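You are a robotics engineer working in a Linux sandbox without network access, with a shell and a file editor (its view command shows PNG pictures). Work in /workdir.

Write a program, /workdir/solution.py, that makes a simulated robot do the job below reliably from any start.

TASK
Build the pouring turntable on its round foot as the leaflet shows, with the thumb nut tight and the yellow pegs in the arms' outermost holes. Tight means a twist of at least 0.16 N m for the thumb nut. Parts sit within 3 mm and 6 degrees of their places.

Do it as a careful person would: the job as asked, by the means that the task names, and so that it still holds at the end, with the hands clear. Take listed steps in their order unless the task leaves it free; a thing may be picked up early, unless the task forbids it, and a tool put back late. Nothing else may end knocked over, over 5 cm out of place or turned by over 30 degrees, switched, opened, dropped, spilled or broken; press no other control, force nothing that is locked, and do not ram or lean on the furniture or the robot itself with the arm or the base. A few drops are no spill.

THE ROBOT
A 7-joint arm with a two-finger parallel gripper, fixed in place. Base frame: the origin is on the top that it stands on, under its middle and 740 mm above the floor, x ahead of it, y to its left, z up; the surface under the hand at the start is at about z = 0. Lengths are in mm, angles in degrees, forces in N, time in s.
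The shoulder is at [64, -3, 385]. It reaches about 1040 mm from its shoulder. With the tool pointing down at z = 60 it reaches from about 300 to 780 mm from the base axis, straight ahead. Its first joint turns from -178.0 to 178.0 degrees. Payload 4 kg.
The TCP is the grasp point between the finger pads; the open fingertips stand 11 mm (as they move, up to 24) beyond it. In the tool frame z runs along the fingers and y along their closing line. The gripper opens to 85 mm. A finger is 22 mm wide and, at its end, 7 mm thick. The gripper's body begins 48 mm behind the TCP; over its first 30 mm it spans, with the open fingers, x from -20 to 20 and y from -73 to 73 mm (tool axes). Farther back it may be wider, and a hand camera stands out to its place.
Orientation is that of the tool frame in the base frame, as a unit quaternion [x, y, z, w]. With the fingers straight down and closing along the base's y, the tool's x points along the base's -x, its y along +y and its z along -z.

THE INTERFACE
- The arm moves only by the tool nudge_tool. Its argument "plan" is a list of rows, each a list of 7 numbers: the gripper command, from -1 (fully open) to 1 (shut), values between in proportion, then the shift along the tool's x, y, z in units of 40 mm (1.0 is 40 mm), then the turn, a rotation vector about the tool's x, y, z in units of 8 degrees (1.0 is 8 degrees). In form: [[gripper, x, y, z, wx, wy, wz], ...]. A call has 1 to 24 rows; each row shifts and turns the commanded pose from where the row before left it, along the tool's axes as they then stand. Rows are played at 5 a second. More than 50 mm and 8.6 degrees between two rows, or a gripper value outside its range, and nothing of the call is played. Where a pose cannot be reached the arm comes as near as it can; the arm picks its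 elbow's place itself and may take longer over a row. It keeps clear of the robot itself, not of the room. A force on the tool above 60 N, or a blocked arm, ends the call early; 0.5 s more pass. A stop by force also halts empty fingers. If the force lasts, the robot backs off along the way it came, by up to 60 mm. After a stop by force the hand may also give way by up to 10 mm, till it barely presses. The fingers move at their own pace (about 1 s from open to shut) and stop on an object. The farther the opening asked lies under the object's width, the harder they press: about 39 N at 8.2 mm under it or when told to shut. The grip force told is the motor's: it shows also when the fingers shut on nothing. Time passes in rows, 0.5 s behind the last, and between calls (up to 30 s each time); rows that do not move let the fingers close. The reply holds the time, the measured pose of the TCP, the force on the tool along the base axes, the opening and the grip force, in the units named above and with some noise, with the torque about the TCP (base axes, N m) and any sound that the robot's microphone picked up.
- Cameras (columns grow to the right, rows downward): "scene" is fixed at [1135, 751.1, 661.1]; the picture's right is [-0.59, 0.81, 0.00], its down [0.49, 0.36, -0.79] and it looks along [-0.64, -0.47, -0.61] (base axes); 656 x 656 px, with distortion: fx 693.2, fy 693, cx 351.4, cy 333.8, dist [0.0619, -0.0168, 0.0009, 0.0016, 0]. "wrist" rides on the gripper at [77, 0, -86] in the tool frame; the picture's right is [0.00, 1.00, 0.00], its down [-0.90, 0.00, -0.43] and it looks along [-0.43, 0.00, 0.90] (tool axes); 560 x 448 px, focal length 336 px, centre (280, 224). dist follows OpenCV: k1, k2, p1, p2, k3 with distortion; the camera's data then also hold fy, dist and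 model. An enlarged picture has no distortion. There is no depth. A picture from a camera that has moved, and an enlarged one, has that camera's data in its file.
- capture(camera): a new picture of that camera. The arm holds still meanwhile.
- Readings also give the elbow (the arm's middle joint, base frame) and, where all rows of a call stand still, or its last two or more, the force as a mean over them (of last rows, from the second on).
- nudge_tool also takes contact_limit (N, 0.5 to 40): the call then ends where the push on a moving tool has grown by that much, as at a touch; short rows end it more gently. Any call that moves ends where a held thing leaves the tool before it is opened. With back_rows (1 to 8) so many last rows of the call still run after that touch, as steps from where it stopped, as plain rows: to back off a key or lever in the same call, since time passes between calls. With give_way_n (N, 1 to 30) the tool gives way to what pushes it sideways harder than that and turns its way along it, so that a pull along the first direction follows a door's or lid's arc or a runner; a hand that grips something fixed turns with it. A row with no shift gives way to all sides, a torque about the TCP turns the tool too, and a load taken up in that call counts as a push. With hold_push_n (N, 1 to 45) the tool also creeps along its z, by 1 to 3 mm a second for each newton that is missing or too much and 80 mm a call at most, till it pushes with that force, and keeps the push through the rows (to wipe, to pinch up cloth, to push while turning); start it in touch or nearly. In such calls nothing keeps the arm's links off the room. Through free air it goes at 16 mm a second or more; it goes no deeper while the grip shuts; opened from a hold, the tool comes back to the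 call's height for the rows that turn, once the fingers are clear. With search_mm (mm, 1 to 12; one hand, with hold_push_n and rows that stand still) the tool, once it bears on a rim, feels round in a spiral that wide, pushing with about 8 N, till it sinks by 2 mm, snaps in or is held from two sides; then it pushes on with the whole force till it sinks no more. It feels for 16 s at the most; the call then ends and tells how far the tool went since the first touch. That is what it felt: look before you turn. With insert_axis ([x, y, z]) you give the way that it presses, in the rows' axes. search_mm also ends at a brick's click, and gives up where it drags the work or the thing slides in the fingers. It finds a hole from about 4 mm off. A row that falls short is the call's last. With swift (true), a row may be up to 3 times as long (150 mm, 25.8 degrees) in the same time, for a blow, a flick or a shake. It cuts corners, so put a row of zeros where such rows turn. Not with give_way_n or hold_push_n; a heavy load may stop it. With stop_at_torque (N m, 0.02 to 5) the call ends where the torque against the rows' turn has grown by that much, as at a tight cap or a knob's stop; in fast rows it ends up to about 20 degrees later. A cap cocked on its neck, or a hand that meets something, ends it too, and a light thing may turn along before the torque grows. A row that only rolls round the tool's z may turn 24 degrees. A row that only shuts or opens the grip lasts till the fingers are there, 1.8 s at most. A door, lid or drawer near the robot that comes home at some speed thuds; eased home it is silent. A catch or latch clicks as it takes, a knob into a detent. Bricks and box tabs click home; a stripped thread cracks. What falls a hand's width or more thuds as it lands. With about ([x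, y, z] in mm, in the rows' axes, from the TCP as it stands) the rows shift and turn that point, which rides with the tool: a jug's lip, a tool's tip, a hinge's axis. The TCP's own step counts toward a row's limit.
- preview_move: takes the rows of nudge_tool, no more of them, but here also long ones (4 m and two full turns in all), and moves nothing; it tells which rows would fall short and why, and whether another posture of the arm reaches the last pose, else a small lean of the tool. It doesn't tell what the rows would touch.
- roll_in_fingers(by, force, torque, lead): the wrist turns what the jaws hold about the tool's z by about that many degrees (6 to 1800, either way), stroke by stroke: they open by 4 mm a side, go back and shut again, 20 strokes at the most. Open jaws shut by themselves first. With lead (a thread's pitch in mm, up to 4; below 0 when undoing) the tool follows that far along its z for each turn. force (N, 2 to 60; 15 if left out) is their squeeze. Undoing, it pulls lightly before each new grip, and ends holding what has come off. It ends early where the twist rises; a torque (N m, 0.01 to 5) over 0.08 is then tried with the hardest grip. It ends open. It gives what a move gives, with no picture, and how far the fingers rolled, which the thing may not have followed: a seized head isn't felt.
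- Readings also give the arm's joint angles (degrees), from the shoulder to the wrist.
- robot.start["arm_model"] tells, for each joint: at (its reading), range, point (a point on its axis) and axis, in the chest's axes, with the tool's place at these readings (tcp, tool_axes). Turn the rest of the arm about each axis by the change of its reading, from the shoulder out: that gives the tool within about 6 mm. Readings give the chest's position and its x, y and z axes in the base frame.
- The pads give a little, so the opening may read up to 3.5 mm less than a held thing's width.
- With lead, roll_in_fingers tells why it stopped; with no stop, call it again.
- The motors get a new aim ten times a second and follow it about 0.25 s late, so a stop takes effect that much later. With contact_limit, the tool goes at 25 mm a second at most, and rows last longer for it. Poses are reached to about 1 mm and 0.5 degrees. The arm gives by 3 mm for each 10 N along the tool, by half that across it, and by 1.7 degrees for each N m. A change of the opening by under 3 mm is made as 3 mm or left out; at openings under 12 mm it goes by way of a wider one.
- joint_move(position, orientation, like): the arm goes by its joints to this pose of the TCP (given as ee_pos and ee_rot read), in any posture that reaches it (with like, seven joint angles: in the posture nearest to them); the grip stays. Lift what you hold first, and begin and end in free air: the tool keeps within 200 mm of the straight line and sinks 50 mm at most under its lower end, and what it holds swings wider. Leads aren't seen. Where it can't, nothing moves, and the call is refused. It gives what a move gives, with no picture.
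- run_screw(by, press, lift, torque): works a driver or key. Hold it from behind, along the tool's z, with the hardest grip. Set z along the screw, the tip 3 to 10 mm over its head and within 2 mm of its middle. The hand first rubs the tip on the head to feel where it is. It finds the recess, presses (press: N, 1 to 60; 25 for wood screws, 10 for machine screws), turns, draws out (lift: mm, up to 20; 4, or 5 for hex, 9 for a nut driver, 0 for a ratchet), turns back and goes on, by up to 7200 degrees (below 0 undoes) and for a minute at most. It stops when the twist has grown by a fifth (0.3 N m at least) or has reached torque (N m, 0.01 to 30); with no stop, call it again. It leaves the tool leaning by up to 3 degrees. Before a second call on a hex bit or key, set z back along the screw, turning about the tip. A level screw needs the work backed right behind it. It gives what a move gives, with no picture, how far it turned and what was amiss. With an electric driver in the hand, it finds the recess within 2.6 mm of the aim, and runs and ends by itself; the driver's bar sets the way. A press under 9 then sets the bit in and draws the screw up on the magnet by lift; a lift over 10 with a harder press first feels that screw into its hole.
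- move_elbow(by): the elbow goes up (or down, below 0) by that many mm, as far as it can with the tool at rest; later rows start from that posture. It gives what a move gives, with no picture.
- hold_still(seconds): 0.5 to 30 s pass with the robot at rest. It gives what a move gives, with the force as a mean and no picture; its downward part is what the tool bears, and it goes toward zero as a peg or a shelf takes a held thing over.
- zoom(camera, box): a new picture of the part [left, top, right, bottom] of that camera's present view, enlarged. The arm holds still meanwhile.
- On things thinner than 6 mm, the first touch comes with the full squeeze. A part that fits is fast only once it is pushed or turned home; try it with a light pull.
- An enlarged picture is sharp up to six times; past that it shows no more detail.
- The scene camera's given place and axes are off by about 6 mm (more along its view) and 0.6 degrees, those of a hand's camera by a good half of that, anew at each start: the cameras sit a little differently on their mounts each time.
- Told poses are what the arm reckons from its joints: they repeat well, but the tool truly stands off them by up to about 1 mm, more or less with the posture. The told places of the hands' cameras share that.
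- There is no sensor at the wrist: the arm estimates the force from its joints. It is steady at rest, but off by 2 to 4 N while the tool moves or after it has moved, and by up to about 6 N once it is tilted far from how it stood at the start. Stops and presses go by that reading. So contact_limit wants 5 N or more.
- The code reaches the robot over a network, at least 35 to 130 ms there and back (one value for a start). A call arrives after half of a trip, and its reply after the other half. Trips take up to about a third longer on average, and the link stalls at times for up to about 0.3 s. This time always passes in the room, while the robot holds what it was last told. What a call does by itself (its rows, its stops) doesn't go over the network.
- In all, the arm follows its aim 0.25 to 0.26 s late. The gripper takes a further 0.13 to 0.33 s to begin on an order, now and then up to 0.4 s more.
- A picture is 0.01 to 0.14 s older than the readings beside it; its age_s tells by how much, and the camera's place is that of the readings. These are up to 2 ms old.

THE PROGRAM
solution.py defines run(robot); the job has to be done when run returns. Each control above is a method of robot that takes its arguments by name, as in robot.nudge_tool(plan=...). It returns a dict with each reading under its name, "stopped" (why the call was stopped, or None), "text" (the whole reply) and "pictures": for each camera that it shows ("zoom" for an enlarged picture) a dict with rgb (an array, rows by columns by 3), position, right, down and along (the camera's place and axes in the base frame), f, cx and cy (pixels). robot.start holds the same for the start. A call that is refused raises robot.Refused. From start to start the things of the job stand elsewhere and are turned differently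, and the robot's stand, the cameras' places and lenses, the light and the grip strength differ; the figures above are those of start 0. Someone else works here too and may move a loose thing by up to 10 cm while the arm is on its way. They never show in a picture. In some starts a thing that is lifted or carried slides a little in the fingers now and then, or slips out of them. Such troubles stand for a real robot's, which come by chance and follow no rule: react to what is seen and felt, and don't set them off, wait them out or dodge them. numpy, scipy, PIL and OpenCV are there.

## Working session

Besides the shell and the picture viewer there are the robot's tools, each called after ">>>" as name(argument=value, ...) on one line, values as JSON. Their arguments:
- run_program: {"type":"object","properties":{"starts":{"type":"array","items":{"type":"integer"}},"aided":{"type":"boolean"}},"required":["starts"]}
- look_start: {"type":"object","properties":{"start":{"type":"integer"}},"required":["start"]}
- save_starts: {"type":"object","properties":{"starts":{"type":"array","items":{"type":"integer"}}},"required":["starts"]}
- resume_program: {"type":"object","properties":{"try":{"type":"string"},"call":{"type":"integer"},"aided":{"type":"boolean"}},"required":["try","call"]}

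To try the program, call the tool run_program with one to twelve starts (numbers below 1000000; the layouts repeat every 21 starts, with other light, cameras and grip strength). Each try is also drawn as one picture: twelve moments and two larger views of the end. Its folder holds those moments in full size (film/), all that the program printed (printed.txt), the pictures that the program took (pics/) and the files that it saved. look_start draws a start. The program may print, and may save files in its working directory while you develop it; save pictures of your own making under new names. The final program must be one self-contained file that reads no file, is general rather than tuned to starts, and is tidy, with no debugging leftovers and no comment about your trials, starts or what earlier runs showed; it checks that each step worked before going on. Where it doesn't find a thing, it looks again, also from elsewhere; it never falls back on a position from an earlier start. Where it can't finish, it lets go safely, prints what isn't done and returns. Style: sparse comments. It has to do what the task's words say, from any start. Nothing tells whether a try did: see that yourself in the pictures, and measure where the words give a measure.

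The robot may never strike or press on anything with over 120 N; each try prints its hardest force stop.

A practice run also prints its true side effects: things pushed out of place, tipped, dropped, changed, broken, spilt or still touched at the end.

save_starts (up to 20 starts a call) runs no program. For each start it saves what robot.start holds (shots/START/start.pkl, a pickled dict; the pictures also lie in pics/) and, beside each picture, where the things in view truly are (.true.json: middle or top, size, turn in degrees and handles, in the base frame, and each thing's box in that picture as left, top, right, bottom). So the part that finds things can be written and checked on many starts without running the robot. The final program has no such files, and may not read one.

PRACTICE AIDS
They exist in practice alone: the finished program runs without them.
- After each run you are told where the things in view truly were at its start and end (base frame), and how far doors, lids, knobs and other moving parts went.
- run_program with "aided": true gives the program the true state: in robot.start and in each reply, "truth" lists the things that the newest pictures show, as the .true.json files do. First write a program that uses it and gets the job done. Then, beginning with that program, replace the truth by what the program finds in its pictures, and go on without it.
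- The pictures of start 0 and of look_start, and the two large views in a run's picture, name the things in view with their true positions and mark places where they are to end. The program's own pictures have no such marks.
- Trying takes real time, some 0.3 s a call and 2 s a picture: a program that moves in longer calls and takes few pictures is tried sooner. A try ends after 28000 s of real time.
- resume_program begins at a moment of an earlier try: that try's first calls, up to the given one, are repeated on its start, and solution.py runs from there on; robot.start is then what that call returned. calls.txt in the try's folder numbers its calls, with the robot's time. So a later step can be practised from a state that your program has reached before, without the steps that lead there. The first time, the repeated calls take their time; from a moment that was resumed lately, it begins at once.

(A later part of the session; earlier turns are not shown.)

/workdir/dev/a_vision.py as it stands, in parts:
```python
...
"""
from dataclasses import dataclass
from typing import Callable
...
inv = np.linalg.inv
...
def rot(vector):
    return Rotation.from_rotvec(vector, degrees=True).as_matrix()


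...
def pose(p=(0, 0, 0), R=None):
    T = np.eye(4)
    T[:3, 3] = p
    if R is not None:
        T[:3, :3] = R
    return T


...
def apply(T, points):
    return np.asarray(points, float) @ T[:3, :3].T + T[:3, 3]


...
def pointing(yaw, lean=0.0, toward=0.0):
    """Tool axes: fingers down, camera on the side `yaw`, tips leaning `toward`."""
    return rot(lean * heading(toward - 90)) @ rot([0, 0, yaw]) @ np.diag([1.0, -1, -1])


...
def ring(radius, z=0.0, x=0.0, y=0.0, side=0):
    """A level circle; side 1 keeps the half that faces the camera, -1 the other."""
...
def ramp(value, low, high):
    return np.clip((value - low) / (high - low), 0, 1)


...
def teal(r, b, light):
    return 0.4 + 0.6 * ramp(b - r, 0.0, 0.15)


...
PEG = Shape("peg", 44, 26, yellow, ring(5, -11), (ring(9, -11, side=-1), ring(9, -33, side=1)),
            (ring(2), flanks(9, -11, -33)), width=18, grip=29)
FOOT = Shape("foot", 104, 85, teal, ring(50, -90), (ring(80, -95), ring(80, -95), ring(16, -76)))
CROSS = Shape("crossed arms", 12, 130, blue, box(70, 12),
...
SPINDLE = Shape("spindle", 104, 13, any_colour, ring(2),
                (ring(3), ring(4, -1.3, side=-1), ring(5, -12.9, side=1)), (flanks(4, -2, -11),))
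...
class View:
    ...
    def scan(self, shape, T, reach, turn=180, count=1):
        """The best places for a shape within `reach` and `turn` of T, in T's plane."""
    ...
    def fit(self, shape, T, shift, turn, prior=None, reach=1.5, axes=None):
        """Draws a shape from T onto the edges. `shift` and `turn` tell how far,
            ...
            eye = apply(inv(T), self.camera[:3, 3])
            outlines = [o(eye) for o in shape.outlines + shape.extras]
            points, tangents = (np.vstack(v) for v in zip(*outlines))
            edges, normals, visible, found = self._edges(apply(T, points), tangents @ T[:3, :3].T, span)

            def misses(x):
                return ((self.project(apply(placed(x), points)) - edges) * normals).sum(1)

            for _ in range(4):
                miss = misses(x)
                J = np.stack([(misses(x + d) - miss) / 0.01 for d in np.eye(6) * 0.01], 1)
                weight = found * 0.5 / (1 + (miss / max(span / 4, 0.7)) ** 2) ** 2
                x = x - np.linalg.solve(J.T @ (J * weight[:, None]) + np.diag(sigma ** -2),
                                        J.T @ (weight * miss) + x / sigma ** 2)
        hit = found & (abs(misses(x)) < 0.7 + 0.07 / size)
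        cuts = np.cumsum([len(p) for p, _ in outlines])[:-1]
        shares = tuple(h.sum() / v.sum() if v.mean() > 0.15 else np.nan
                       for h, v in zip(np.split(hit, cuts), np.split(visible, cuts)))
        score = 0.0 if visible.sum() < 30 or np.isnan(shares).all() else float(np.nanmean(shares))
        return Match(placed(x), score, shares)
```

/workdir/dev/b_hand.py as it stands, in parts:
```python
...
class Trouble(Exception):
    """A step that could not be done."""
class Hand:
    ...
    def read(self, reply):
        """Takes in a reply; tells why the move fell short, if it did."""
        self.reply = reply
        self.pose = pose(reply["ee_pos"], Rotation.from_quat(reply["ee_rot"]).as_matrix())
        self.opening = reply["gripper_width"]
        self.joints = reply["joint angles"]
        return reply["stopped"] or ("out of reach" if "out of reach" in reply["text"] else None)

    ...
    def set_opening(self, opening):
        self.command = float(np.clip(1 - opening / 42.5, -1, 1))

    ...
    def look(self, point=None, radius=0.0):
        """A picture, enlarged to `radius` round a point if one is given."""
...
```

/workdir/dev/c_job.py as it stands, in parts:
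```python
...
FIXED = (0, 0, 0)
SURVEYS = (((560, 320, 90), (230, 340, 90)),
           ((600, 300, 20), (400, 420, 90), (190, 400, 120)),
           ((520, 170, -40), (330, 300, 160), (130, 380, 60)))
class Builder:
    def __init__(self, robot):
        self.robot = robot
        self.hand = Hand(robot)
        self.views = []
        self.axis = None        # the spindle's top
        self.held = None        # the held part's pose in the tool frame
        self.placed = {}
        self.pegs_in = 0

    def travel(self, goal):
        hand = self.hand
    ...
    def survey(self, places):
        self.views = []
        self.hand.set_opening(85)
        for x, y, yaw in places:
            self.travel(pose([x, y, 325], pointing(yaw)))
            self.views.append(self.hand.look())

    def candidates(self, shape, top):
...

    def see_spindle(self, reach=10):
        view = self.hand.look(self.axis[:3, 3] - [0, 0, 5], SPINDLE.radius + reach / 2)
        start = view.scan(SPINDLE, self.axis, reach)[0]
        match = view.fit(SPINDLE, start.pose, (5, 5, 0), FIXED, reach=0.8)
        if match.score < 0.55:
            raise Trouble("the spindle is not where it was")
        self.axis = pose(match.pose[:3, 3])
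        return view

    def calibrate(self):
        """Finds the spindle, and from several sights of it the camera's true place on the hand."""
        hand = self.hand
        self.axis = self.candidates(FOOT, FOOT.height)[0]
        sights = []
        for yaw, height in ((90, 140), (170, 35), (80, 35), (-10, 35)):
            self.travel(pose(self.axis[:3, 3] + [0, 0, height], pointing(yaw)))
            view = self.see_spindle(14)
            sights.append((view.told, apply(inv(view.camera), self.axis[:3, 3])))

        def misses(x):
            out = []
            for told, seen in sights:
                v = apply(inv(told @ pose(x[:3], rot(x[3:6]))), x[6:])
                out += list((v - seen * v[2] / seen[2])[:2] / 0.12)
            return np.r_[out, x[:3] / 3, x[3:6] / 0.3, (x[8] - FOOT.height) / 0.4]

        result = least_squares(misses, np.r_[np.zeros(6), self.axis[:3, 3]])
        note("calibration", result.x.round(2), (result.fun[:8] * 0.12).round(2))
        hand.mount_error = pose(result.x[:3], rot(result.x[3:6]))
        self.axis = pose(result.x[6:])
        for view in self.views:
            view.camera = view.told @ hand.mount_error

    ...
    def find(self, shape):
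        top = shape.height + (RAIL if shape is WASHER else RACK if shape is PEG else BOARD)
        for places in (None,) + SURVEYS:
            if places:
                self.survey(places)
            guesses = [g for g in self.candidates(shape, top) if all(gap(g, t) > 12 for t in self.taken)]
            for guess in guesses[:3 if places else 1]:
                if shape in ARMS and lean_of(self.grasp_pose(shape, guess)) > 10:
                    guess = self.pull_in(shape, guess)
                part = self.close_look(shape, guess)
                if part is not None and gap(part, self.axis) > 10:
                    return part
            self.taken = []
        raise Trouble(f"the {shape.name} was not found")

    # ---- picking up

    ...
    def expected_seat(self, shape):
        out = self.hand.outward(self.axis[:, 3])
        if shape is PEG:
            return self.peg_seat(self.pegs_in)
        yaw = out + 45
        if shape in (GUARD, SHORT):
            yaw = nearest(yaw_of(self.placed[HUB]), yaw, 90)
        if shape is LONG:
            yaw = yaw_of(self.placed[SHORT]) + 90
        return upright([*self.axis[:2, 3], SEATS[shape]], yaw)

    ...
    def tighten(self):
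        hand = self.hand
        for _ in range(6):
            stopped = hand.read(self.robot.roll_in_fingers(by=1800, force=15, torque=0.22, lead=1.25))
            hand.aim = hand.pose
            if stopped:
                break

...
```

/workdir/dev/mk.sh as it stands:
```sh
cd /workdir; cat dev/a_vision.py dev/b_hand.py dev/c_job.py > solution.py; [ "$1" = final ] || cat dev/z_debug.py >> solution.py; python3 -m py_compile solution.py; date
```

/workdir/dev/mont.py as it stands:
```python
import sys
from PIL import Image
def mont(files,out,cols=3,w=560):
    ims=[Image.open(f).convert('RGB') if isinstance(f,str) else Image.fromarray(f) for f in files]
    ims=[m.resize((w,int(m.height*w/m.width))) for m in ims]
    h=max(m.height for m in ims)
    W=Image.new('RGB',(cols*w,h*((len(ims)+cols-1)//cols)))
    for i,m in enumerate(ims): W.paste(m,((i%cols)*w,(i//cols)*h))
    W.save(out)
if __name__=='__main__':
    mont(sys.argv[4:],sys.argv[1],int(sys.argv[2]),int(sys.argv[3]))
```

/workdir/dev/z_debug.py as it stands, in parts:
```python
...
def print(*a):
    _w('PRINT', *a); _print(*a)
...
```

View /workdir/runs/006_start0/film.png

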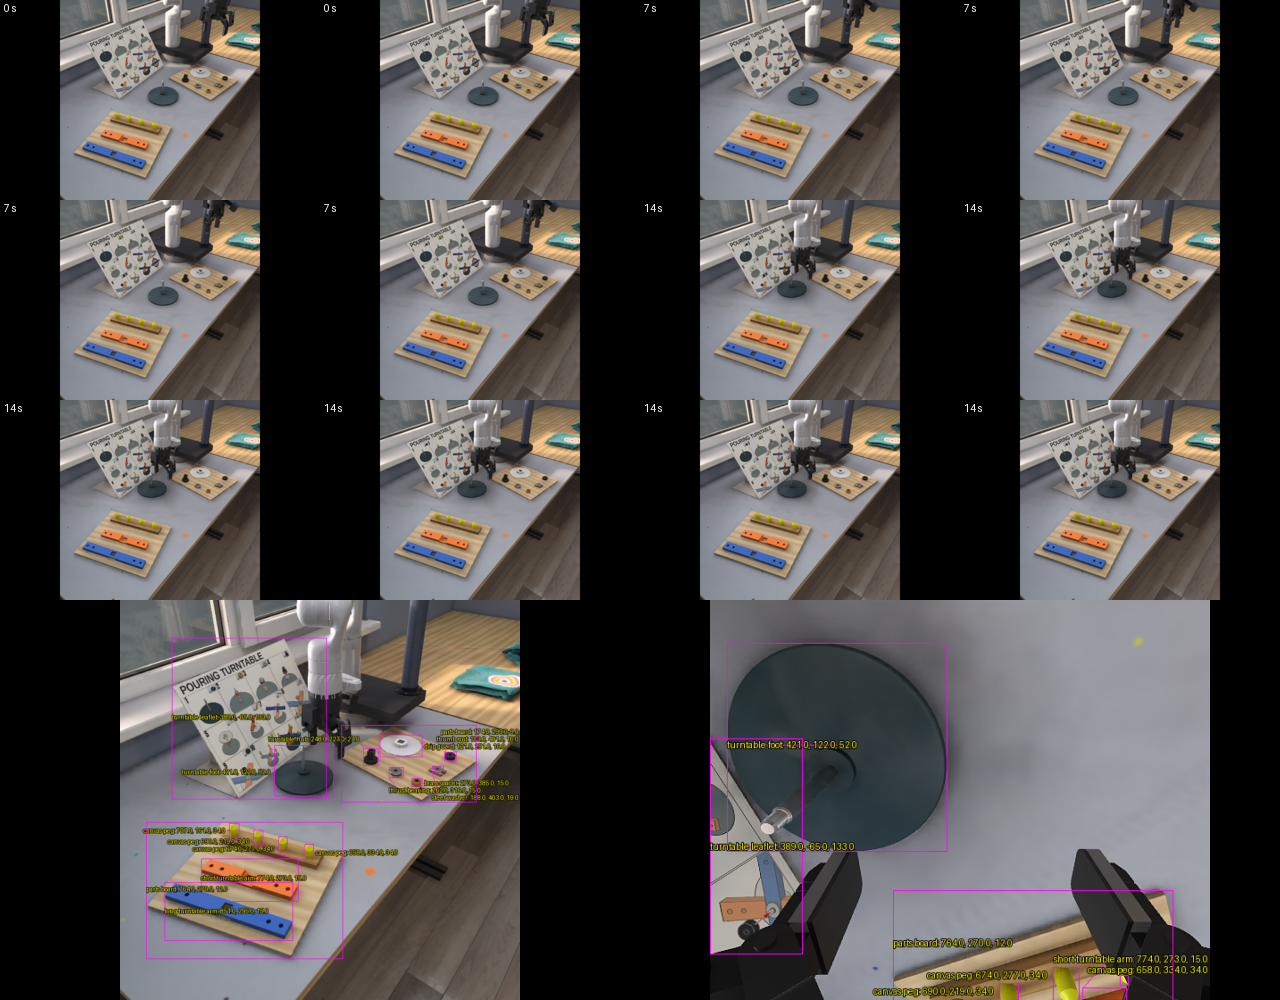

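```bash
cd /workdir; python3 - <<'E'
import pickle, numpy as np, json, glob
for n in range(20):
    out={}
    for f in glob.glob(f'shots/{n}/pics/*.true.json'):
        for t in json.load(open(f))['things']:
            out[t['name']+(str(t['size'][0]) if 'board' in t['name'] else '')]=t
    if n==0: print(out.keys())
    L=out.get('turntable leaflet'); F=out['turntable foot']
    print(n, F['centre'][:2], L and (L['centre'],L['size'],L['yaw'],L['tilt']), [(v['centre'][:2],v['size'],v['yaw']) for k,v in out.items() if 'board' in k])
E
python3 dev/mont.py /tmp/m.png 2 560 runs/006_start4/o003.jpg runs/006_start0/o003.jpg runs/006_start4/pics/*wrist.png; ls runs/006_start4/pics
```

```text
dict_keys(['turntable foot', 'brass spacer', 'thrust bearing', 'turntable hub', 'drip guard', 'short turntable arm', 'long turntable arm', 'steel washer', 'canvas peg', 'thumb nut', 'parts board260.0'])
0 [437.0, 211.0] None [([174.0, 299.0], [260.0, 300.0, 17.0], 171.0)]
1 [451.0, 271.0] None [([117.0, 319.0], [260.0, 300.0, 17.0], -178.0)]
2 [410.0, 261.0] ([466.0, -66.0, 133.0], [420.0, 193.0, 265.0], 174.0, 0) [([739.0, 249.0], [260.0, 300.0, 23.0], -173.0)]
3 [479.0, 218.0] None [([161.0, 303.0], [260.0, 300.0, 17.0], 171.0)]
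4 [401.0, 225.0] ([459.0, -76.0, 133.0], [420.0, 193.0, 265.0], 177.0, 0) []
5 [424.0, 251.0] None [([126.0, 316.0], [260.0, 300.0, 17.0], 173.0)]
6 [468.0, 261.0] None [([187.0, 311.0], [260.0, 300.0, 17.0], 172.0)]
7 [420.0, 227.0] ([443.0, -47.0, 133.0], [420.0, 193.0, 265.0], -175.0, 0) [([755.0, 261.0], [260.0, 300.0, 23.0], 173.0)]
8 [426.0, 190.0] ([476.0, -32.0, 133.0], [420.0, 193.0, 265.0], -177.0, 0) []
9 [412.0, 269.0] ([467.0, 0.0, 133.0], [420.0, 193.0, 265.0], -177.0, 0) [([739.0, 315.0], [260.0, 300.0, 23.0], -180.0)]
10 [469.0, 253.0] None [([137.0, 308.0], [260.0, 300.0, 17.0], 171.0)]
11 [405.0, 224.0] ([495.0, -26.0, 133.0], [420.0, 193.0, 265.0], 175.0, 0) [([742.0, 321.0], [260.0, 300.0, 23.0], -175.0)]
12 [436.0, 264.0] ([435.0, -65.0, 133.0], [420.0, 193.0, 265.0], -174.0, 0) []
13 [462.0, 256.0] ([445.0, -62.0, 133.0], [420.0, 193.0, 265.0], -178.0, 0) []
14 [413.0, 251.0] ([408.0, -50.0, 133.0], [420.0, 193.0, 265.0], -178.0, 0) [([749.0, 256.0], [260.0, 300.0, 23.0], 176.0)]
15 [466.0, 225.0] ([493.0, -71.0, 133.0], [420.0, 193.0, 265.0], -165.0, 0) [([773.0, 280.0], [260.0, 300.0, 23.0], -170.0)]
16 [447.0, 201.0] ([455.0, -40.0, 133.0], [420.0, 193.0, 265.0], -175.0, 0) [([742.0, 268.0], [260.0, 300.0, 23.0], -172.0)]
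17 [435.0, 223.0] ([428.0, -75.0, 133.0], [420.0, 193.0, 265.0], -174.0, 0) [([184.0, 322.0], [260.0, 300.0, 17.0], -179.0)]
18 [413.0, 253.0] ([382.0, -41.0, 133.0], [420.0, 193.0, 265.0], -172.0, 0) []
19 [434.0, 231.0] ([416.0, -70.0, 133.0], [420.0, 193.0, 265.0], -167.0, 0) [([124.0, 312.0], [260.0, 300.0, 17.0], 180.0)]
000_scene.json
000_scene.png
000_wrist.json
000_wrist.png
004_wrist.json
004_wrist.png
007_wrist.json
007_wrist.png
009_zoom.json
009_zoom.png
012_zoom.json
012_zoom.png
```

View /tmp/m.png

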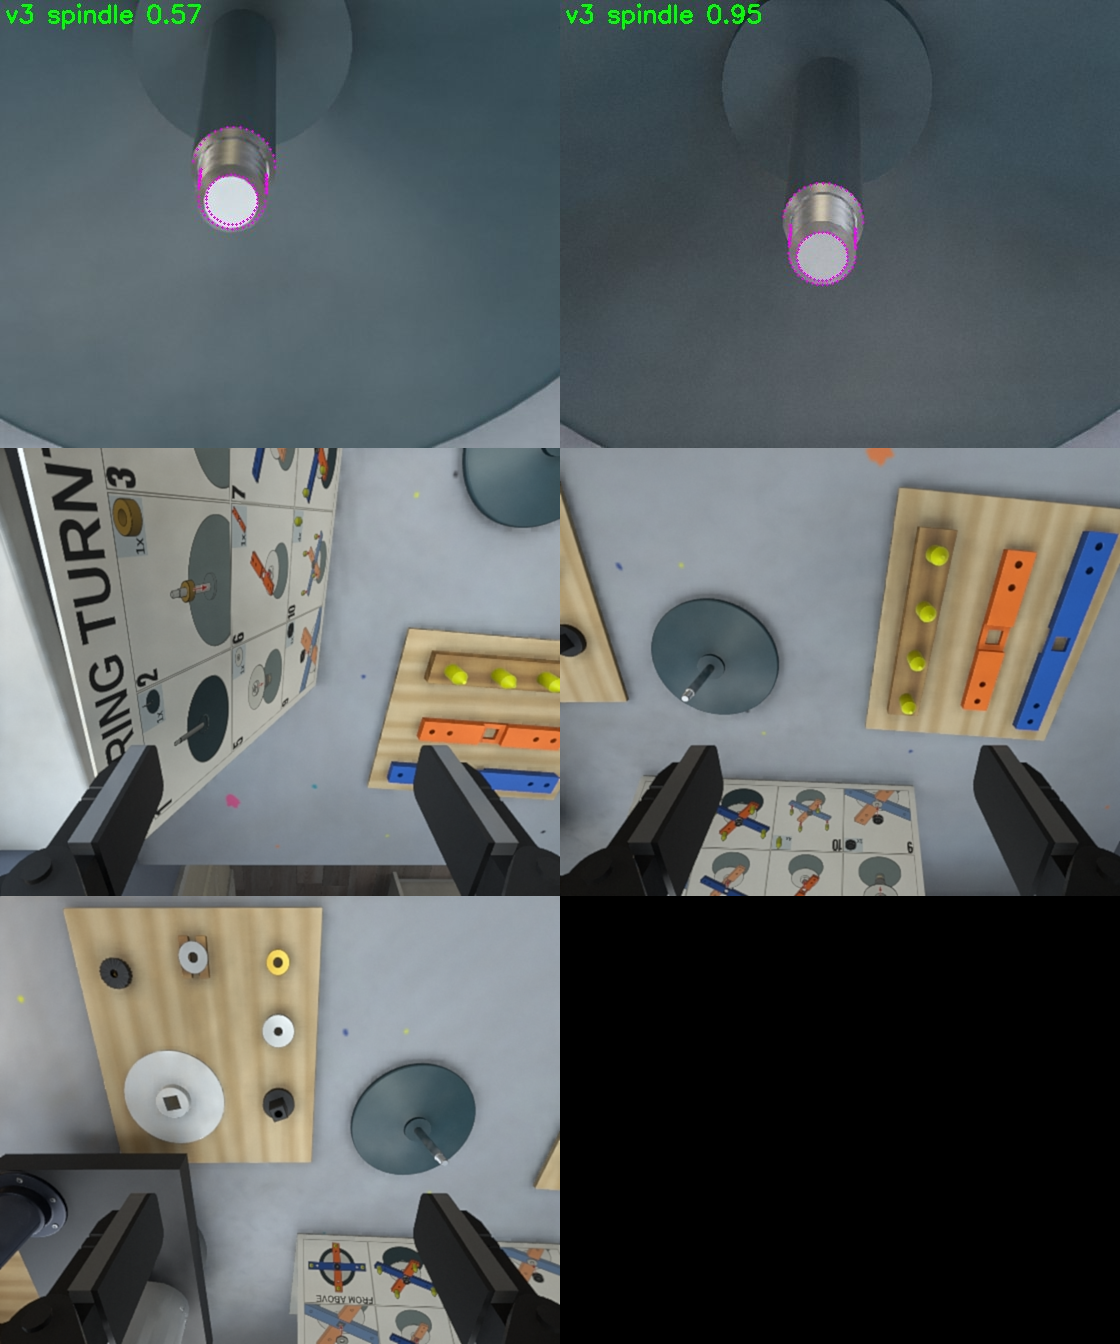

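```bash
cd /workdir; python3 - <<'E'
s=open('/workdir/dev/a_vision.py').read()
s=s.replace("(ring(80, -95), ring(80, -95), ring(16, -76)))","(ring(80, -95),))")
s=s.replace("return 0.4 + 0.6 * ramp(b - r, 0.0, 0.15)","return (0.4 + 0.6 * ramp(b - r, 0.0, 0.15)) * ramp(light, 1.1, 0.85)")
s=s.replace("< 0.7 + 0.07 / size","< 0.7 + 0.14 / size")
open('/workdir/dev/a_vision.py','w').write(s)
s=open('/workdir/dev/c_job.py').read()
old=s[s.index("    def see_spindle"):s.index("        def misses(x):")]
new='''    def see_spindle(self, reach=10):
        view = self.hand.look(self.axis[:3, 3] - [0, 0, 5], SPINDLE.radius + reach / 2)
        start = view.scan(SPINDLE, self.axis, reach)[0]
        match = view.fit(SPINDLE, start.pose, (5, 5, 0 if self.calibrated else 2), FIXED, reach=0.8)
        if start.score < 0.4 or match.score < 0.45:
            self.foot_lost = True
            raise Trouble("the spindle is not where it was")
        self.axis = pose([*match.pose[:2, 3], FOOT.height])
        return view.told, apply(inv(view.camera), match.pose[:3, 3])

    def find_foot(self):
        for places in SURVEYS:
            self.survey(places)
            for self.axis in self.candidates(FOOT, FOOT.height)[:2]:
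                self.travel(pose(self.axis[:3, 3] + [0, 0, 140], pointing(90)))
                with suppress(Trouble):
                    sight = self.see_spindle(16)
                    self.foot_lost = False
                    return sight
        raise Trouble("the foot was not found")

    def calibrate(self):
        """Finds the camera's true place on the hand from several sights of the spindle."""
        hand = self.hand
        sights = [self.find_foot()]
        for yaw in (170, 80, -10):
            self.travel(pose(self.axis[:3, 3] + [0, 0, 35], pointing(yaw)))
            sights.append(self.see_spindle(14))

'''
s=s.replace(old,new)
s=s.replace('''        hand.mount_error = pose(result.x[:3], rot(result.x[3:6]))
''','''        if abs(result.fun[:8]).max() > 3:
            raise Trouble("the sights of the spindle do not agree")
        self.calibrated = True
        hand.mount_error = pose(result.x[:3], rot(result.x[3:6]))
''')
s=s.replace('''        self.views = []
        self.hand.set_opening(85)
''','''        self.views, self.taken = [], []
        if self.held is None:
            self.hand.set_opening(85)
''')
s=s.replace('''            self.taken = []
        raise Trouble(f"the {shape.name} was not found")''','''        raise Trouble(f"the {shape.name} was not found")''')
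s=s.replace('''        self.pegs_in = 0
''','''        self.pegs_in = 0
        self.calibrated = self.foot_lost = False
''')
s=s.replace('''            try:
                if shape is PEG:''','''            try:
                if not self.calibrated:
                    self.calibrate()
                if self.foot_lost:
                    self.find_foot()
                if shape is PEG:''')
s=s.replace('''        self.taken = []
        self.survey(SURVEYS[0])
        self.calibrate()
''','')
s=s.replace("for _ in range(4):\n            try:","for _ in range(6):\n            try:")
open('/workdir/dev/c_job.py','w').write(s)
s=open('/workdir/dev/a_vision.py').read()
s=s.replace("from dataclasses import","from contextlib import suppress\nfrom dataclasses import")
open('/workdir/dev/a_vision.py','w').write(s)
E
python3 dev/t1.py; sh dev/mk.sh
```

```text
brass spacer 0:0.97/0.59 1:0.00/0.64 2:0.00/0.63 3:0.97/0.46 4:0.00/0.65 5:0.97/0.61 6:0.91/0.65 7:0.00/0.57 8:0.00/0.51 9:0.00/0.53 10:0.71/0.73 11:0.00/0.55 12:0.00/0.55 13:0.00/0.63 14:0.00/0.54 15:0.00/0.51 16:0.00/0.55 17:0.00/0.51 18:0.00/0.65 19:0.00/0.47
brass spacer t 0.07
thrust bearing 0:0.98/0.68 1:0.68/0.36 2:0.00/0.58 3:0.78/0.41 4:0.00/0.37 5:0.97/0.67 6:0.92/0.71 7:0.00/0.53 8:0.00/0.53 9:0.00/0.51 10:0.94/0.82 11:0.00/0.48 12:0.00/0.39 13:0.00/0.58 14:0.00/0.38 15:0.00/0.53 16:0.00/0.36 17:0.00/0.43 18:0.00/0.80 19:0.00/0.32
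thrust bearing t 0.08
steel washer 0:0.97/0.61 1:0.00/0.60 2:0.00/0.49 3:0.00/0.54 4:0.00/0.47 5:0.98/0.64 6:0.98/0.65 7:0.00/0.56 8:0.00/0.48 9:0.00/0.42 10:0.98/0.66 11:0.00/0.56 12:0.00/0.38 13:0.00/0.56 14:0.00/0.39 15:0.00/0.49 16:0.00/0.39 17:0.00/0.35 18:0.00/0.70 19:0.00/0.41
steel washer t 0.07
thumb nut 0:0.00/0.47 1:0.00/0.46 2:0.00/0.53 3:0.00/0.50 4:0.00/0.51 5:0.00/0.47 6:0.97/0.39 7:0.00/0.47 8:0.00/0.65 9:0.00/0.58 10:0.51/0.46 11:0.00/0.47 12:0.00/0.48 13:0.00/0.61 14:0.00/0.43 15:0.00/0.55 16:0.00/0.38 17:0.00/0.37 18:0.00/0.68 19:0.00/0.44
thumb nut t 0.07
turntable hub 0:0.87/0.24 1:0.73/0.28 2:0.00/0.45 3:0.23/0.22 4:0.00/0.42 5:0.82/0.34 6:0.82/0.48 7:0.00/0.31 8:0.00/0.36 9:0.00/0.32 10:0.80/0.43 11:0.00/0.32 12:0.00/0.48 13:0.00/0.34 14:0.00/0.33 15:0.00/0.40 16:0.00/0.32 17:0.00/0.35 18:0.00/0.44 19:0.00/0.28
turntable hub t 0.41
drip guard 0:0.00/0.47 1:0.00/0.38 2:0.00/0.37 3:0.00/0.34 4:0.00/0.45 5:0.00/0.41 6:0.89/0.44 7:0.00/0.35 8:0.00/0.43 9:0.00/0.42 10:0.76/0.58 11:0.00/0.35 12:0.00/0.32 13:0.00/0.39 14:0.00/0.39 15:0.00/0.36 16:0.00/0.32 17:0.00/0.38 18:0.00/0.44 19:0.00/0.34
drip guard t 0.28
short turntable arm 0:0.00/0.07 1:0.00/0.15 2:0.80/0.40 3:0.24/0.15 4:0.51/0.23 5:0.00/0.10 6:0.00/0.02 7:0.76/0.38 8:0.00/0.22 9:0.52/0.30 10:0.00/0.01 11:0.45/0.35 12:0.00/0.39 13:0.74/0.40 14:0.66/0.34 15:0.00/0.17 16:0.73/0.36 17:0.68/0.37 18:0.75/0.38 19:0.71/0.35
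short turntable arm t 0.60
long turntable arm 0:0.00/0.04 1:0.00/0.08 2:0.79/0.48 3:0.00/0.02 4:0.00/0.05 5:0.00/0.00 6:0.00/0.03 7:0.80/0.49 8:0.00/0.24 9:0.00/0.12 10:0.00/0.07 11:0.00/0.07 12:0.08/0.05 13:0.00/0.10 14:0.00/0.10 15:0.00/0.26 16:0.80/0.45 17:0.82/0.45 18:0.79/0.50 19:0.82/0.45
long turntable arm t 0.39
canvas peg 0:0.63/0.30x1 1:0.74/0.16x4 2:0.83/0.13x4 3:0.76/0.26x4 4:0.17/0.78x4 5:0.00/0.24x0 6:0.00/0.01x0 7:0.85/0.37x3 8:0.00/0.48x0 9:0.86/0.19x2 10:0.00/0.00x0 11:0.77/0.32x3 12:0.68/0.46x2 13:0.84/0.19x4 14:0.74/0.21x4 15:0.69/0.14x4 16:0.79/0.20x4 17:0.78/0.25x4 18:0.56/0.19x4 19:0.68/0.22x4
canvas peg t 0.10
turntable foot 0:0.76/0.27 1:0.94/0.28 2:0.42/0.17 3:0.88/0.23 4:0.19/0.18 5:0.59/0.22 6:0.52/0.25 7:0.91/0.21 8:0.36/0.15 9:0.98/0.23 10:0.57/0.30 11:0.12/0.14 12:0.28/0.18 13:0.98/0.25 14:0.96/0.25 15:0.74/0.20 16:0.95/0.27 17:0.22/0.23 18:0.98/0.21 19:0.95/0.21
turntable foot t 0.03
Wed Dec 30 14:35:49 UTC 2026
```

>>> run_program(starts=[0,4])

```text
start 0: the program ran to its end; ended at 173 s after 87 calls; force stops 0; side effects: sp bearing is still touched; picture: runs/007_start0/film.png
truly, at the start (base frame, mm): turntable foot middle [437.0, 211.0, 52.0], turned 170.0 degrees; brass spacer middle [273.0, 385.0, 15.0], turned 171.0 degrees; thrust bearing middle [262.0, 316.0, 15.0], turned 171.0 degrees; turntable hub middle [248.0, 227.0, 27.0], turned -169.0 degrees; drip guard middle [121.0, 251.0, 16.0], turned -179.0 degrees; short turntable arm middle [774.0, 273.0, 15.0], turned -74.0 degrees; long turntable arm middle [851.0, 295.0, 15.0], turned -74.0 degrees; steel washer middle [188.0, 403.0, 19.0], turned 171.0 degrees; canvas peg middle [658.0, 334.0, 34.0], turned -164.0 degrees; canvas peg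 middle [674.0, 277.0, 34.0], turned -164.0 degrees; canvas peg middle [690.0, 219.0, 34.0], turned -164.0 degrees; canvas peg middle [707.0, 161.0, 34.0], turned -164.0 degrees; thumb nut middle [103.0, 401.0, 16.0], turned 171.0 degrees; parts board middle [174.0, 299.0, 9.0], turned 171.0 degrees
truly, at the end (base frame, mm): turntable foot middle [432.0, 208.0, 52.0], turned 170.0 degrees; brass spacer middle [432.0, 208.0, 34.0], turned 167.0 degrees; thrust bearing middle [433.0, 208.0, 157.0], turned 168.0 degrees; turntable hub middle [248.0, 227.0, 27.0], turned -169.0 degrees; drip guard middle [121.0, 251.0, 16.0], turned -179.0 degrees; short turntable arm middle [774.0, 273.0, 15.0], turned -74.0 degrees; long turntable arm middle [851.0, 295.0, 15.0], turned -74.0 degrees; steel washer middle [188.0, 403.0, 19.0], turned 171.0 degrees; canvas peg middle [658.0, 334.0, 34.0], turned -164.0 degrees; canvas peg middle [674.0, 277.0, 34.0], turned -164.0 degrees; canvas peg middle [690.0, 219.0, 34.0], turned -164.0 degrees; canvas peg middle [707.0, 161.0, 34.0], turned -164.0 degrees; thumb nut middle [103.0, 401.0, 16.0], turned 171.0 degrees; turntable leaflet middle [389.0, -65.0, 133.0], turned -175.0 degrees; parts board middle [174.0, 299.0, 9.0], turned 171.0 degrees; parts board middle [764.0, 270.0, 12.0], turned -164.0 degrees
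thrust bearing: the thrust bearing did not go down
thrust bearing: the thrust bearing did not go down
thrust bearing: the thrust bearing did not go down
thrust bearing: the thrust bearing did not go down
thrust bearing: the thrust bearing did not go down
thrust bearing: the thrust bearing did not go down
Not done: the thrust bearing is not in place

start 4: the program ran to its end; ended at 169 s after 88 calls; force stops 0; side effects: sp bearing is still touched; picture: runs/007_start4/film.png
truly, at the start (base frame, mm): turntable foot middle [401.0, 225.0, 52.0], turned 174.0 degrees; brass spacer middle [226.0, 415.0, 15.0], turned -180.0 degrees; thrust bearing middle [226.0, 345.0, 15.0], turned -180.0 degrees; turntable hub middle [227.0, 255.0, 27.0], turned -160.0 degrees; drip guard middle [97.0, 260.0, 16.0], turned -170.0 degrees; short turntable arm middle [747.0, 258.0, 15.0], turned -95.0 degrees; long turntable arm middle [827.0, 251.0, 15.0], turned -95.0 degrees; steel washer middle [139.0, 420.0, 19.0], turned -180.0 degrees; canvas peg middle [661.0, 355.0, 34.0], turned 175.0 degrees; canvas peg middle [655.0, 296.0, 34.0], turned 175.0 degrees; canvas peg middle [650.0, 236.0, 34.0], turned 175.0 degrees; canvas peg middle [645.0, 176.0, 34.0], turned 175.0 degrees; thumb nut middle [56.0, 405.0, 16.0], turned -180.0 degrees; turntable leaflet middle [459.0, -76.0, 133.0], turned 177.0 degrees
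truly, at the end (base frame, mm): turntable foot middle [401.0, 225.0, 52.0], turned 174.0 degrees; brass spacer middle [401.0, 224.0, 34.0], turned 165.0 degrees; thrust bearing middle [401.0, 224.0, 156.0], turned 172.0 degrees; turntable hub middle [227.0, 255.0, 27.0], turned -160.0 degrees; drip guard middle [97.0, 260.0, 16.0], turned -170.0 degrees; short turntable arm middle [747.0, 258.0, 15.0], turned -95.0 degrees; long turntable arm middle [827.0, 251.0, 15.0], turned -95.0 degrees; steel washer middle [139.0, 420.0, 19.0], turned -180.0 degrees; canvas peg middle [661.0, 355.0, 34.0], turned 175.0 degrees; canvas peg middle [655.0, 296.0, 34.0], turned 175.0 degrees; canvas peg middle [650.0, 236.0, 34.0], turned 175.0 degrees; thumb nut middle [56.0, 405.0, 16.0], turned -180.0 degrees; turntable leaflet middle [459.0, -76.0, 133.0], turned 177.0 degrees; parts board middle [141.0, 315.0, 9.0], turned -180.0 degrees; parts board middle [737.0, 258.0, 12.0], turned 175.0 degrees
thrust bearing: the thrust bearing did not go down
thrust bearing: the thrust bearing did not go down
thrust bearing: the thrust bearing did not go down
thrust bearing: the thrust bearing did not go down
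thrust bearing: the thrust bearing did not go down
thrust bearing: the thrust bearing did not go down
Not done: the thrust bearing is not in place
```

```bash
cd /workdir; cut -c1-220 runs/007_start0/log.txt | sed -n 18,110p; echo; grep '^\*' runs/007_start4/log.txt | head -20
```

```text
    scan v5 spindle: [440. 212. 104.]@0=0.94
    fit v5 spindle: [439.79 212.09 104.48] yaw 0.0 tilt 0.0 score 0.97 [0.97 1.   1.   0.91]
  >> t 21.7 [439.8, 212.4, 139.1] yaw -10 F [0.8, -0.1, 0.0] w 85.2 j [59, 46, 47, 109, -47, 45, 4] 
  [v6 t=21.7 real=12 off=[0.84 0.25 0.09] noise=0.049 light=75]
    scan v6 spindle: [437. 208. 104.]@0=0.94
    fit v6 spindle: [437.75 208.49 104.57] yaw 0.0 tilt 0.0 score 0.99 [0.97 1.   1.   1.  ]
* calibration [ -2.84   0.67   1.68  -0.13   0.1    0.08 436.95 211.34 104.02] [ 0.02  0.01 -0.   -0.01 -0.01 -0.   -0.01  0.  ]
    scan v1 brass spacer: [275. 385.  21.]@0=0.79 [662. 333.  21.]@0=0.57
    scan v2 brass spacer: [273. 385.  21.]@0=0.98 [189. 405.  21.]@0=0.44
  >> t 25.8 [273.3, 384.9, 94.7] yaw 61 F [0.2, -0.2, 0.5] w 54.5 j [78, 47, 26, 108, -36, 33, 32] 
  [v7 t=25.8 real=15 off=[0.9  0.62 0.  ] noise=0.042 light=148]
    scan v7 brass spacer: [273. 385.  21.]@0=0.92
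    fit v7 brass spacer: [272.8  385.18  21.55] yaw -0.0 tilt 0.0 score 0.96 [1.   0.92]
    fit v7 brass spacer: [272.71 384.97  20.93] yaw 0.0 tilt 0.0 score 0.97 [1.   0.93]
  >> t 27.3 [272.4, 384.6, 52.8] yaw 61 F [0.0, -0.5, 1.1] w 34.3 j [75, 51, 21, 108, -38, 27, 35] 
  >> t 28.7 [272.8, 384.9, 35.6] yaw 61 F [1.4, -0.9, 1.2] w 34.3 j [73, 53, 19, 108, -40, 24, 36] 
  >> t 29.9 [272.8, 384.9, 35.8] yaw 61 F [1.0, -0.9, 1.5] w 22.8 j [73, 53, 19, 108, -40, 24, 36] 
* picked brass spacer 22.8 [ 0.09 -0.07  0.67] lean 0.0 bend 19.7
  >> t 31.1 [272.5, 385.1, 60.9] yaw 61 F [0.0, -0.4, 0.1] w 22.8 j [76, 50, 22, 108, -39, 28, 36] 
  >> t 34.4 [424.0, 190.5, 143.4] yaw 59 F [0.4, -1.5, 0.5] w 22.8 j [47, 38, 29, 113, -31, 35, 61] 
  [v8 t=34.4 real=22 off=[0.72 0.31 0.31] noise=0.053 light=111]
    scan v8 brass spacer: [425. 191. 128.]@-2=0.74
    fit v8 brass spacer: [424.32 190.66 127.54] yaw -2.1 tilt 0.6 score 0.93 [1.   0.86]
    fit v8 brass spacer: [424.22 190.48 127.26] yaw -2.1 tilt 0.3 score 0.94 [1.   0.87]
* held brass spacer expected [-0.01  0.   14.87] moved [-0.04  0.01  1.04] [-0.01  0.02 -0.  ] 0.94
  [v9 t=34.4 real=23 off=[0.73 0.32 0.31] noise=0.050 light=77]
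    scan v9 spindle: [437. 211. 104.]@0=0.83
    fit v9 spindle: [436.91 211.26 104.02] yaw 0.0 tilt 0.0 score 0.97 [0.88 1.   1.   1.  ]
  >> t 36.0 [437.1, 211.0, 140.1] yaw 60 F [1.0, -0.7, 0.0] w 22.8 j [48, 40, 28, 109, -31, 37, 59] 
  >> t 37.6 [436.7, 211.5, 133.9] yaw 60 F [-0.2, -1.2, 0.5] w 22.8 j [47, 41, 27, 109, -31, 36, 59] 
* entry error [-0.21  0.22] [0.14 0.13 0.29]
  >> t 42.0 [436.5, 211.7, 61.6] yaw 59 F [-0.4, -0.8, -2.0] w 22.8 j [44, 50, 21, 110, -38, 26, 64] 
* down brass spacer left [-0.41  0.42  5.69] short 6.1 False
  >> t 43.1 [436.5, 211.7, 61.7] yaw 59 F [-0.5, -0.8, -1.4] w 34.1 j [44, 50, 21, 110, -38, 26, 64] 
  >> t 45.1 [436.2, 211.7, 149.8] yaw 59 F [0.5, -2.1, -0.2] w 34.1 j [50, 39, 30, 109, -31, 38, 58] 
  [v10 t=45.1 real=32 off=[0.59 0.23 0.17] noise=0.051 light=84]
    scan v10 brass spacer: [437. 211.  40.]@74=0.51
    fit v10 brass spacer: [436.92 211.16  39.84] yaw 74.3 tilt 0.2 score 0.68 [0.64 0.72]
* placed brass spacer [ 0.02 -0.1  -0.16] [ 0.16 -0.14 -0.  ] 0.68
    scan v1 thrust bearing: [264. 316.  20.]@0=0.95 [585. -69.  20.]@0=0.34
    scan v2 thrust bearing: [262. 316.  20.]@0=0.97 [186. 403.  20.]@0=0.65
  >> t 48.5 [262.8, 315.9, 94.5] yaw 57 F [1.5, -0.9, 0.9] w 66.0 j [73, 42, 23, 121, -41, 24, 39] 
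  [v11 t=48.5 real=34 off=[0.92 0.32 0.07] noise=0.042 light=161]
    scan v11 thrust bearing: [262. 316.  20.]@0=0.95
    fit v11 thrust bearing: [262.   315.9   19.68] yaw 0.0 tilt 0.0 score 0.99 [1.   0.98]
    fit v11 thrust bearing: [262.04 315.96  19.85] yaw 0.0 tilt 0.0 score 0.99 [1.   0.98]
  >> t 50.0 [262.1, 316.3, 51.0] yaw 57 F [0.3, -1.1, 0.3] w 46.1 j [68, 48, 16, 120, -45, 16, 43] 
  >> t 51.4 [262.3, 316.1, 33.9] yaw 57 F [0.2, -0.7, 0.0] w 46.1 j [65, 50, 11, 120, -46, 13, 45] 
  >> t 53.1 [262.2, 316.1, 34.0] yaw 57 F [0.1, -0.6, 0.5] w 35.3 j [65, 50, 11, 120, -46, 13, 45] 
* picked thrust bearing 35.3 [ 0.16  0.14 -0.09] lean 0.0 bend 9.4
  >> t 54.2 [262.3, 316.3, 59.1] yaw 57 F [0.8, -1.8, 0.5] w 35.3 j [69, 47, 16, 121, -43, 17, 42] 
  >> t 57.4 [421.4, 185.4, 141.2] yaw 59 F [0.0, -2.3, -0.3] w 35.3 j [47, 38, 29, 114, -33, 34, 63] 
  [v12 t=57.4 real=42 off=[0.97 0.59 0.09] noise=0.053 light=133]
    scan v12 thrust bearing: [421. 185. 127.]@2=0.83
    fit v12 thrust bearing: [421.16 184.79 126.88] yaw 1.8 tilt 0.8 score 0.97 [1.   0.94]
    fit v12 thrust bearing: [421.13 184.7  126.75] yaw 1.8 tilt 0.3 score 0.97 [1.   0.95]
* held thrust bearing expected [-0.25  0.   14.15] moved [-0.28  0.01  0.3 ] [-0.06  0.   -0.  ] 0.97
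  [v13 t=57.4 real=42 off=[0.97 0.59 0.09] noise=0.051 light=78]
    scan v13 spindle: [437. 211. 104.]@0=0.90
    fit v13 spindle: [436.9  210.96 104.  ] yaw 0.0 tilt 0.0 score 1.00 [1. 1. 1. 1.]
  >> t 59.0 [437.0, 211.4, 137.8] yaw 59 F [0.6, -1.1, 0.1] w 35.3 j [48, 41, 29, 109, -32, 37, 60] 
  >> t 60.6 [437.1, 211.3, 131.9] yaw 59 F [1.5, -1.3, 0.6] w 35.3 j [48, 41, 28, 110, -33, 36, 61] 
* entry error [-0.05 -0.08] [0.25 0.   0.04]
  >> t 62.5 [437.5, 211.7, 114.3] yaw 59 F [1.1, -1.6, 0.6] w 34.3 j [46, 43, 26, 110, -34, 34, 62] !! ["stopped in row 7: the force on the tool changed by as much as was asked; the commanded pose now lies on the row's l
* down thrust bearing left [ 0.35  0.32 48.85] short 0 True
  >> t 71.6 [437.1, 211.0, 112.4] yaw 60 F [0.9, -0.9, 0.4] w 34.3 j [45, 43, 24, 111, -34, 32, 62] !! ['the tool went since the first touch: [-0.5, -0.9, -1.8]', 'stopped in row 3: it sank and bears again, or is held fr
* searched [-0.05 -0.38 46.95]
  >> t 72.7 [437.2, 211.0, 112.4] yaw 60 F [0.7, -1.1, 0.6] w 34.3 j [45, 43, 24, 111, -34, 32, 62] !! ["stopped in row 3: the force on the tool changed by as much as was asked; the commanded pose now lies on the row's l
* down again [ 0.05 -0.38 46.95]
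PRINT thrust bearing: the thrust bearing did not go down
  >> t 74.0 [437.1, 210.6, 174.8] yaw 60 F [1.2, -1.8, 0.3] w 34.3 j [48, 36, 29, 109, -27, 40, 56] 
  >> t 75.6 [421.6, 185.1, 141.3] yaw 59 F [0.0, -2.3, 1.1] w 34.3 j [46, 38, 27, 114, -31, 34, 61] 
  [v14 t=75.6 real=66 off=[ 1.12  0.44 -0.24] noise=0.054 light=130]
    scan v14 thrust bearing: [421. 185. 127.]@2=0.60
    fit v14 thrust bearing: [421.22 184.69 127.42] yaw 1.7 tilt 2.0 score 0.94 [1.   0.88]
    fit v14 thrust bearing: [421.93 185.89 129.32] yaw 1.8 tilt 0.1 score 0.91 [1.   0.82]
* held thrust bearing expected [-0.53  0.01 14.45] moved [ 1.52  0.03 -2.13] [ 0.01 -0.02  0.  ] 0.91
  [v15 t=75.6 real=66 off=[ 1.01  0.34 -0.24] noise=0.049 light=84]
    scan v15 spindle: [437. 211. 104.]@0=0.84
    fit v15 spindle: [436.81 211.06 104.  ] yaw 0.0 tilt 0.0 score 0.98 [0.93 1.   1.   1.  ]
  >> t 77.3 [436.3, 210.6, 134.8] yaw 59 F [0.3, -1.0, 0.3] w 34.3 j [47, 41, 27, 109, -31, 36, 58] 
  >> t 78.6 [436.8, 210.3, 129.9] yaw 59 F [0.4, -1.9, 0.6] w 34.3 j [47, 41, 27, 109, -31, 35, 59] 
* entry error [0.55 0.12] [-0.08  0.11  0.08]
  >> t 80.5 [437.2, 211.2, 113.0] yaw 59 F [2.4, 1.3, -2.0] w 34.3 j [45, 43, 25, 110, -32, 33, 60] !! ["stopped in row 6: the force on the tool changed by as much as was asked; the commanded pose now lies on the row's l
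* down thrust bearing left [ 0.95  1.02 49.69] short 0 True
  >> t 97.6 [436.8, 210.8, 111.0] yaw 59 F [2.8, 0.0, 9.1] w 34.3 j [43, 43, 21, 111, -31, 30, 59] !! ['the tool went since the first touch: [-0.3, -0.5, -1.8]']
* searched [ 0.55  0.62 47.69]
  >> t 98.7 [436.7, 210.8, 109.4] yaw 59 F [3.8, 0.6, -1.7] w 34.3 j [43, 43, 21, 111, -31, 30, 59] !! ["stopped in row 3: the force on the tool changed by as much as was asked; the commanded pose now lies on the row's l
* down again [ 0.45  0.62 46.09]
PRINT thrust bearing: the thrust bearing did not go down
  >> t 100.1 [434.5, 209.5, 176.6] yaw 59 F [1.2, -1.2, -0.6] w 34.3 j [46, 35, 26, 109, -24, 40, 53] 
  >> t 101.7 [418.7, 182.5, 140.7] yaw 60 F [0.8, -2.4, 1.8] w 34.3 j [43, 37, 24, 114, -28, 33, 59] 
  [v16 t=101.7 real=101 off=[0.83 0.24 0.16] noise=0.054 light=131]

* calibration [ -2.4   -3.46   8.95   0.03   0.04   0.23 400.71 224.6  104.17] [ 0.01  0.01 -0.03  0.18 -0.14 -0.23  0.15  0.03]
* picked brass spacer 22.8 [-0.21  0.34  0.71] lean 0.0 bend 20.7
* held brass spacer expected [-0.29  0.   14.91] moved [ 0.06  0.42 -0.31] [-0.02 -0.01 -0.  ] 0.95
* entry error [0.13 0.15] [ 0.1   0.02 -0.06]
* down brass spacer left [0.03 0.25 8.  ] short 7.4 False
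* placed brass spacer [-0.72 -0.23  0.6 ] [ 0.48 -0.2   0.  ] 0.78
* picked thrust bearing 35.1 [-0.6   0.33  0.43] lean 0.0 bend 10.6
* held thrust bearing expected [-0.02  0.   14.67] moved [ 0.35  0.43 -0.23] [-0.02 -0.03  0.  ] 0.98
* entry error [ 0.   -0.67] [ 0.02 -0.03 -0.17]
* down thrust bearing left [ 0.7   0.03 47.06] short 0 True
* searched [-0.6  -1.67 45.66]
* down again [-0.5  -1.57 45.56]
* held thrust bearing expected [ 0.33  0.43 14.44] moved [ 0.96 -0.   -0.56] [-0.02 -0.03  0.  ] 0.95
* entry error [-0.2  -0.05] [ 0.04 -0.13  0.  ]
* down thrust bearing left [ 0.6   0.35 46.92] short 0 True
* searched [-0.6  -0.55 46.02]
* down again [-0.6  -0.55 46.02]
* held thrust bearing expected [ 1.29  0.43 13.88] moved [-0.09 -0.    0.08] [-0.02 -0.02  0.  ] 0.95
* entry error [ 0.81 -0.15] [-0.05 -0.04 -0.01]
* down thrust bearing left [ 0.21  0.45 48.04] short 0 True
```

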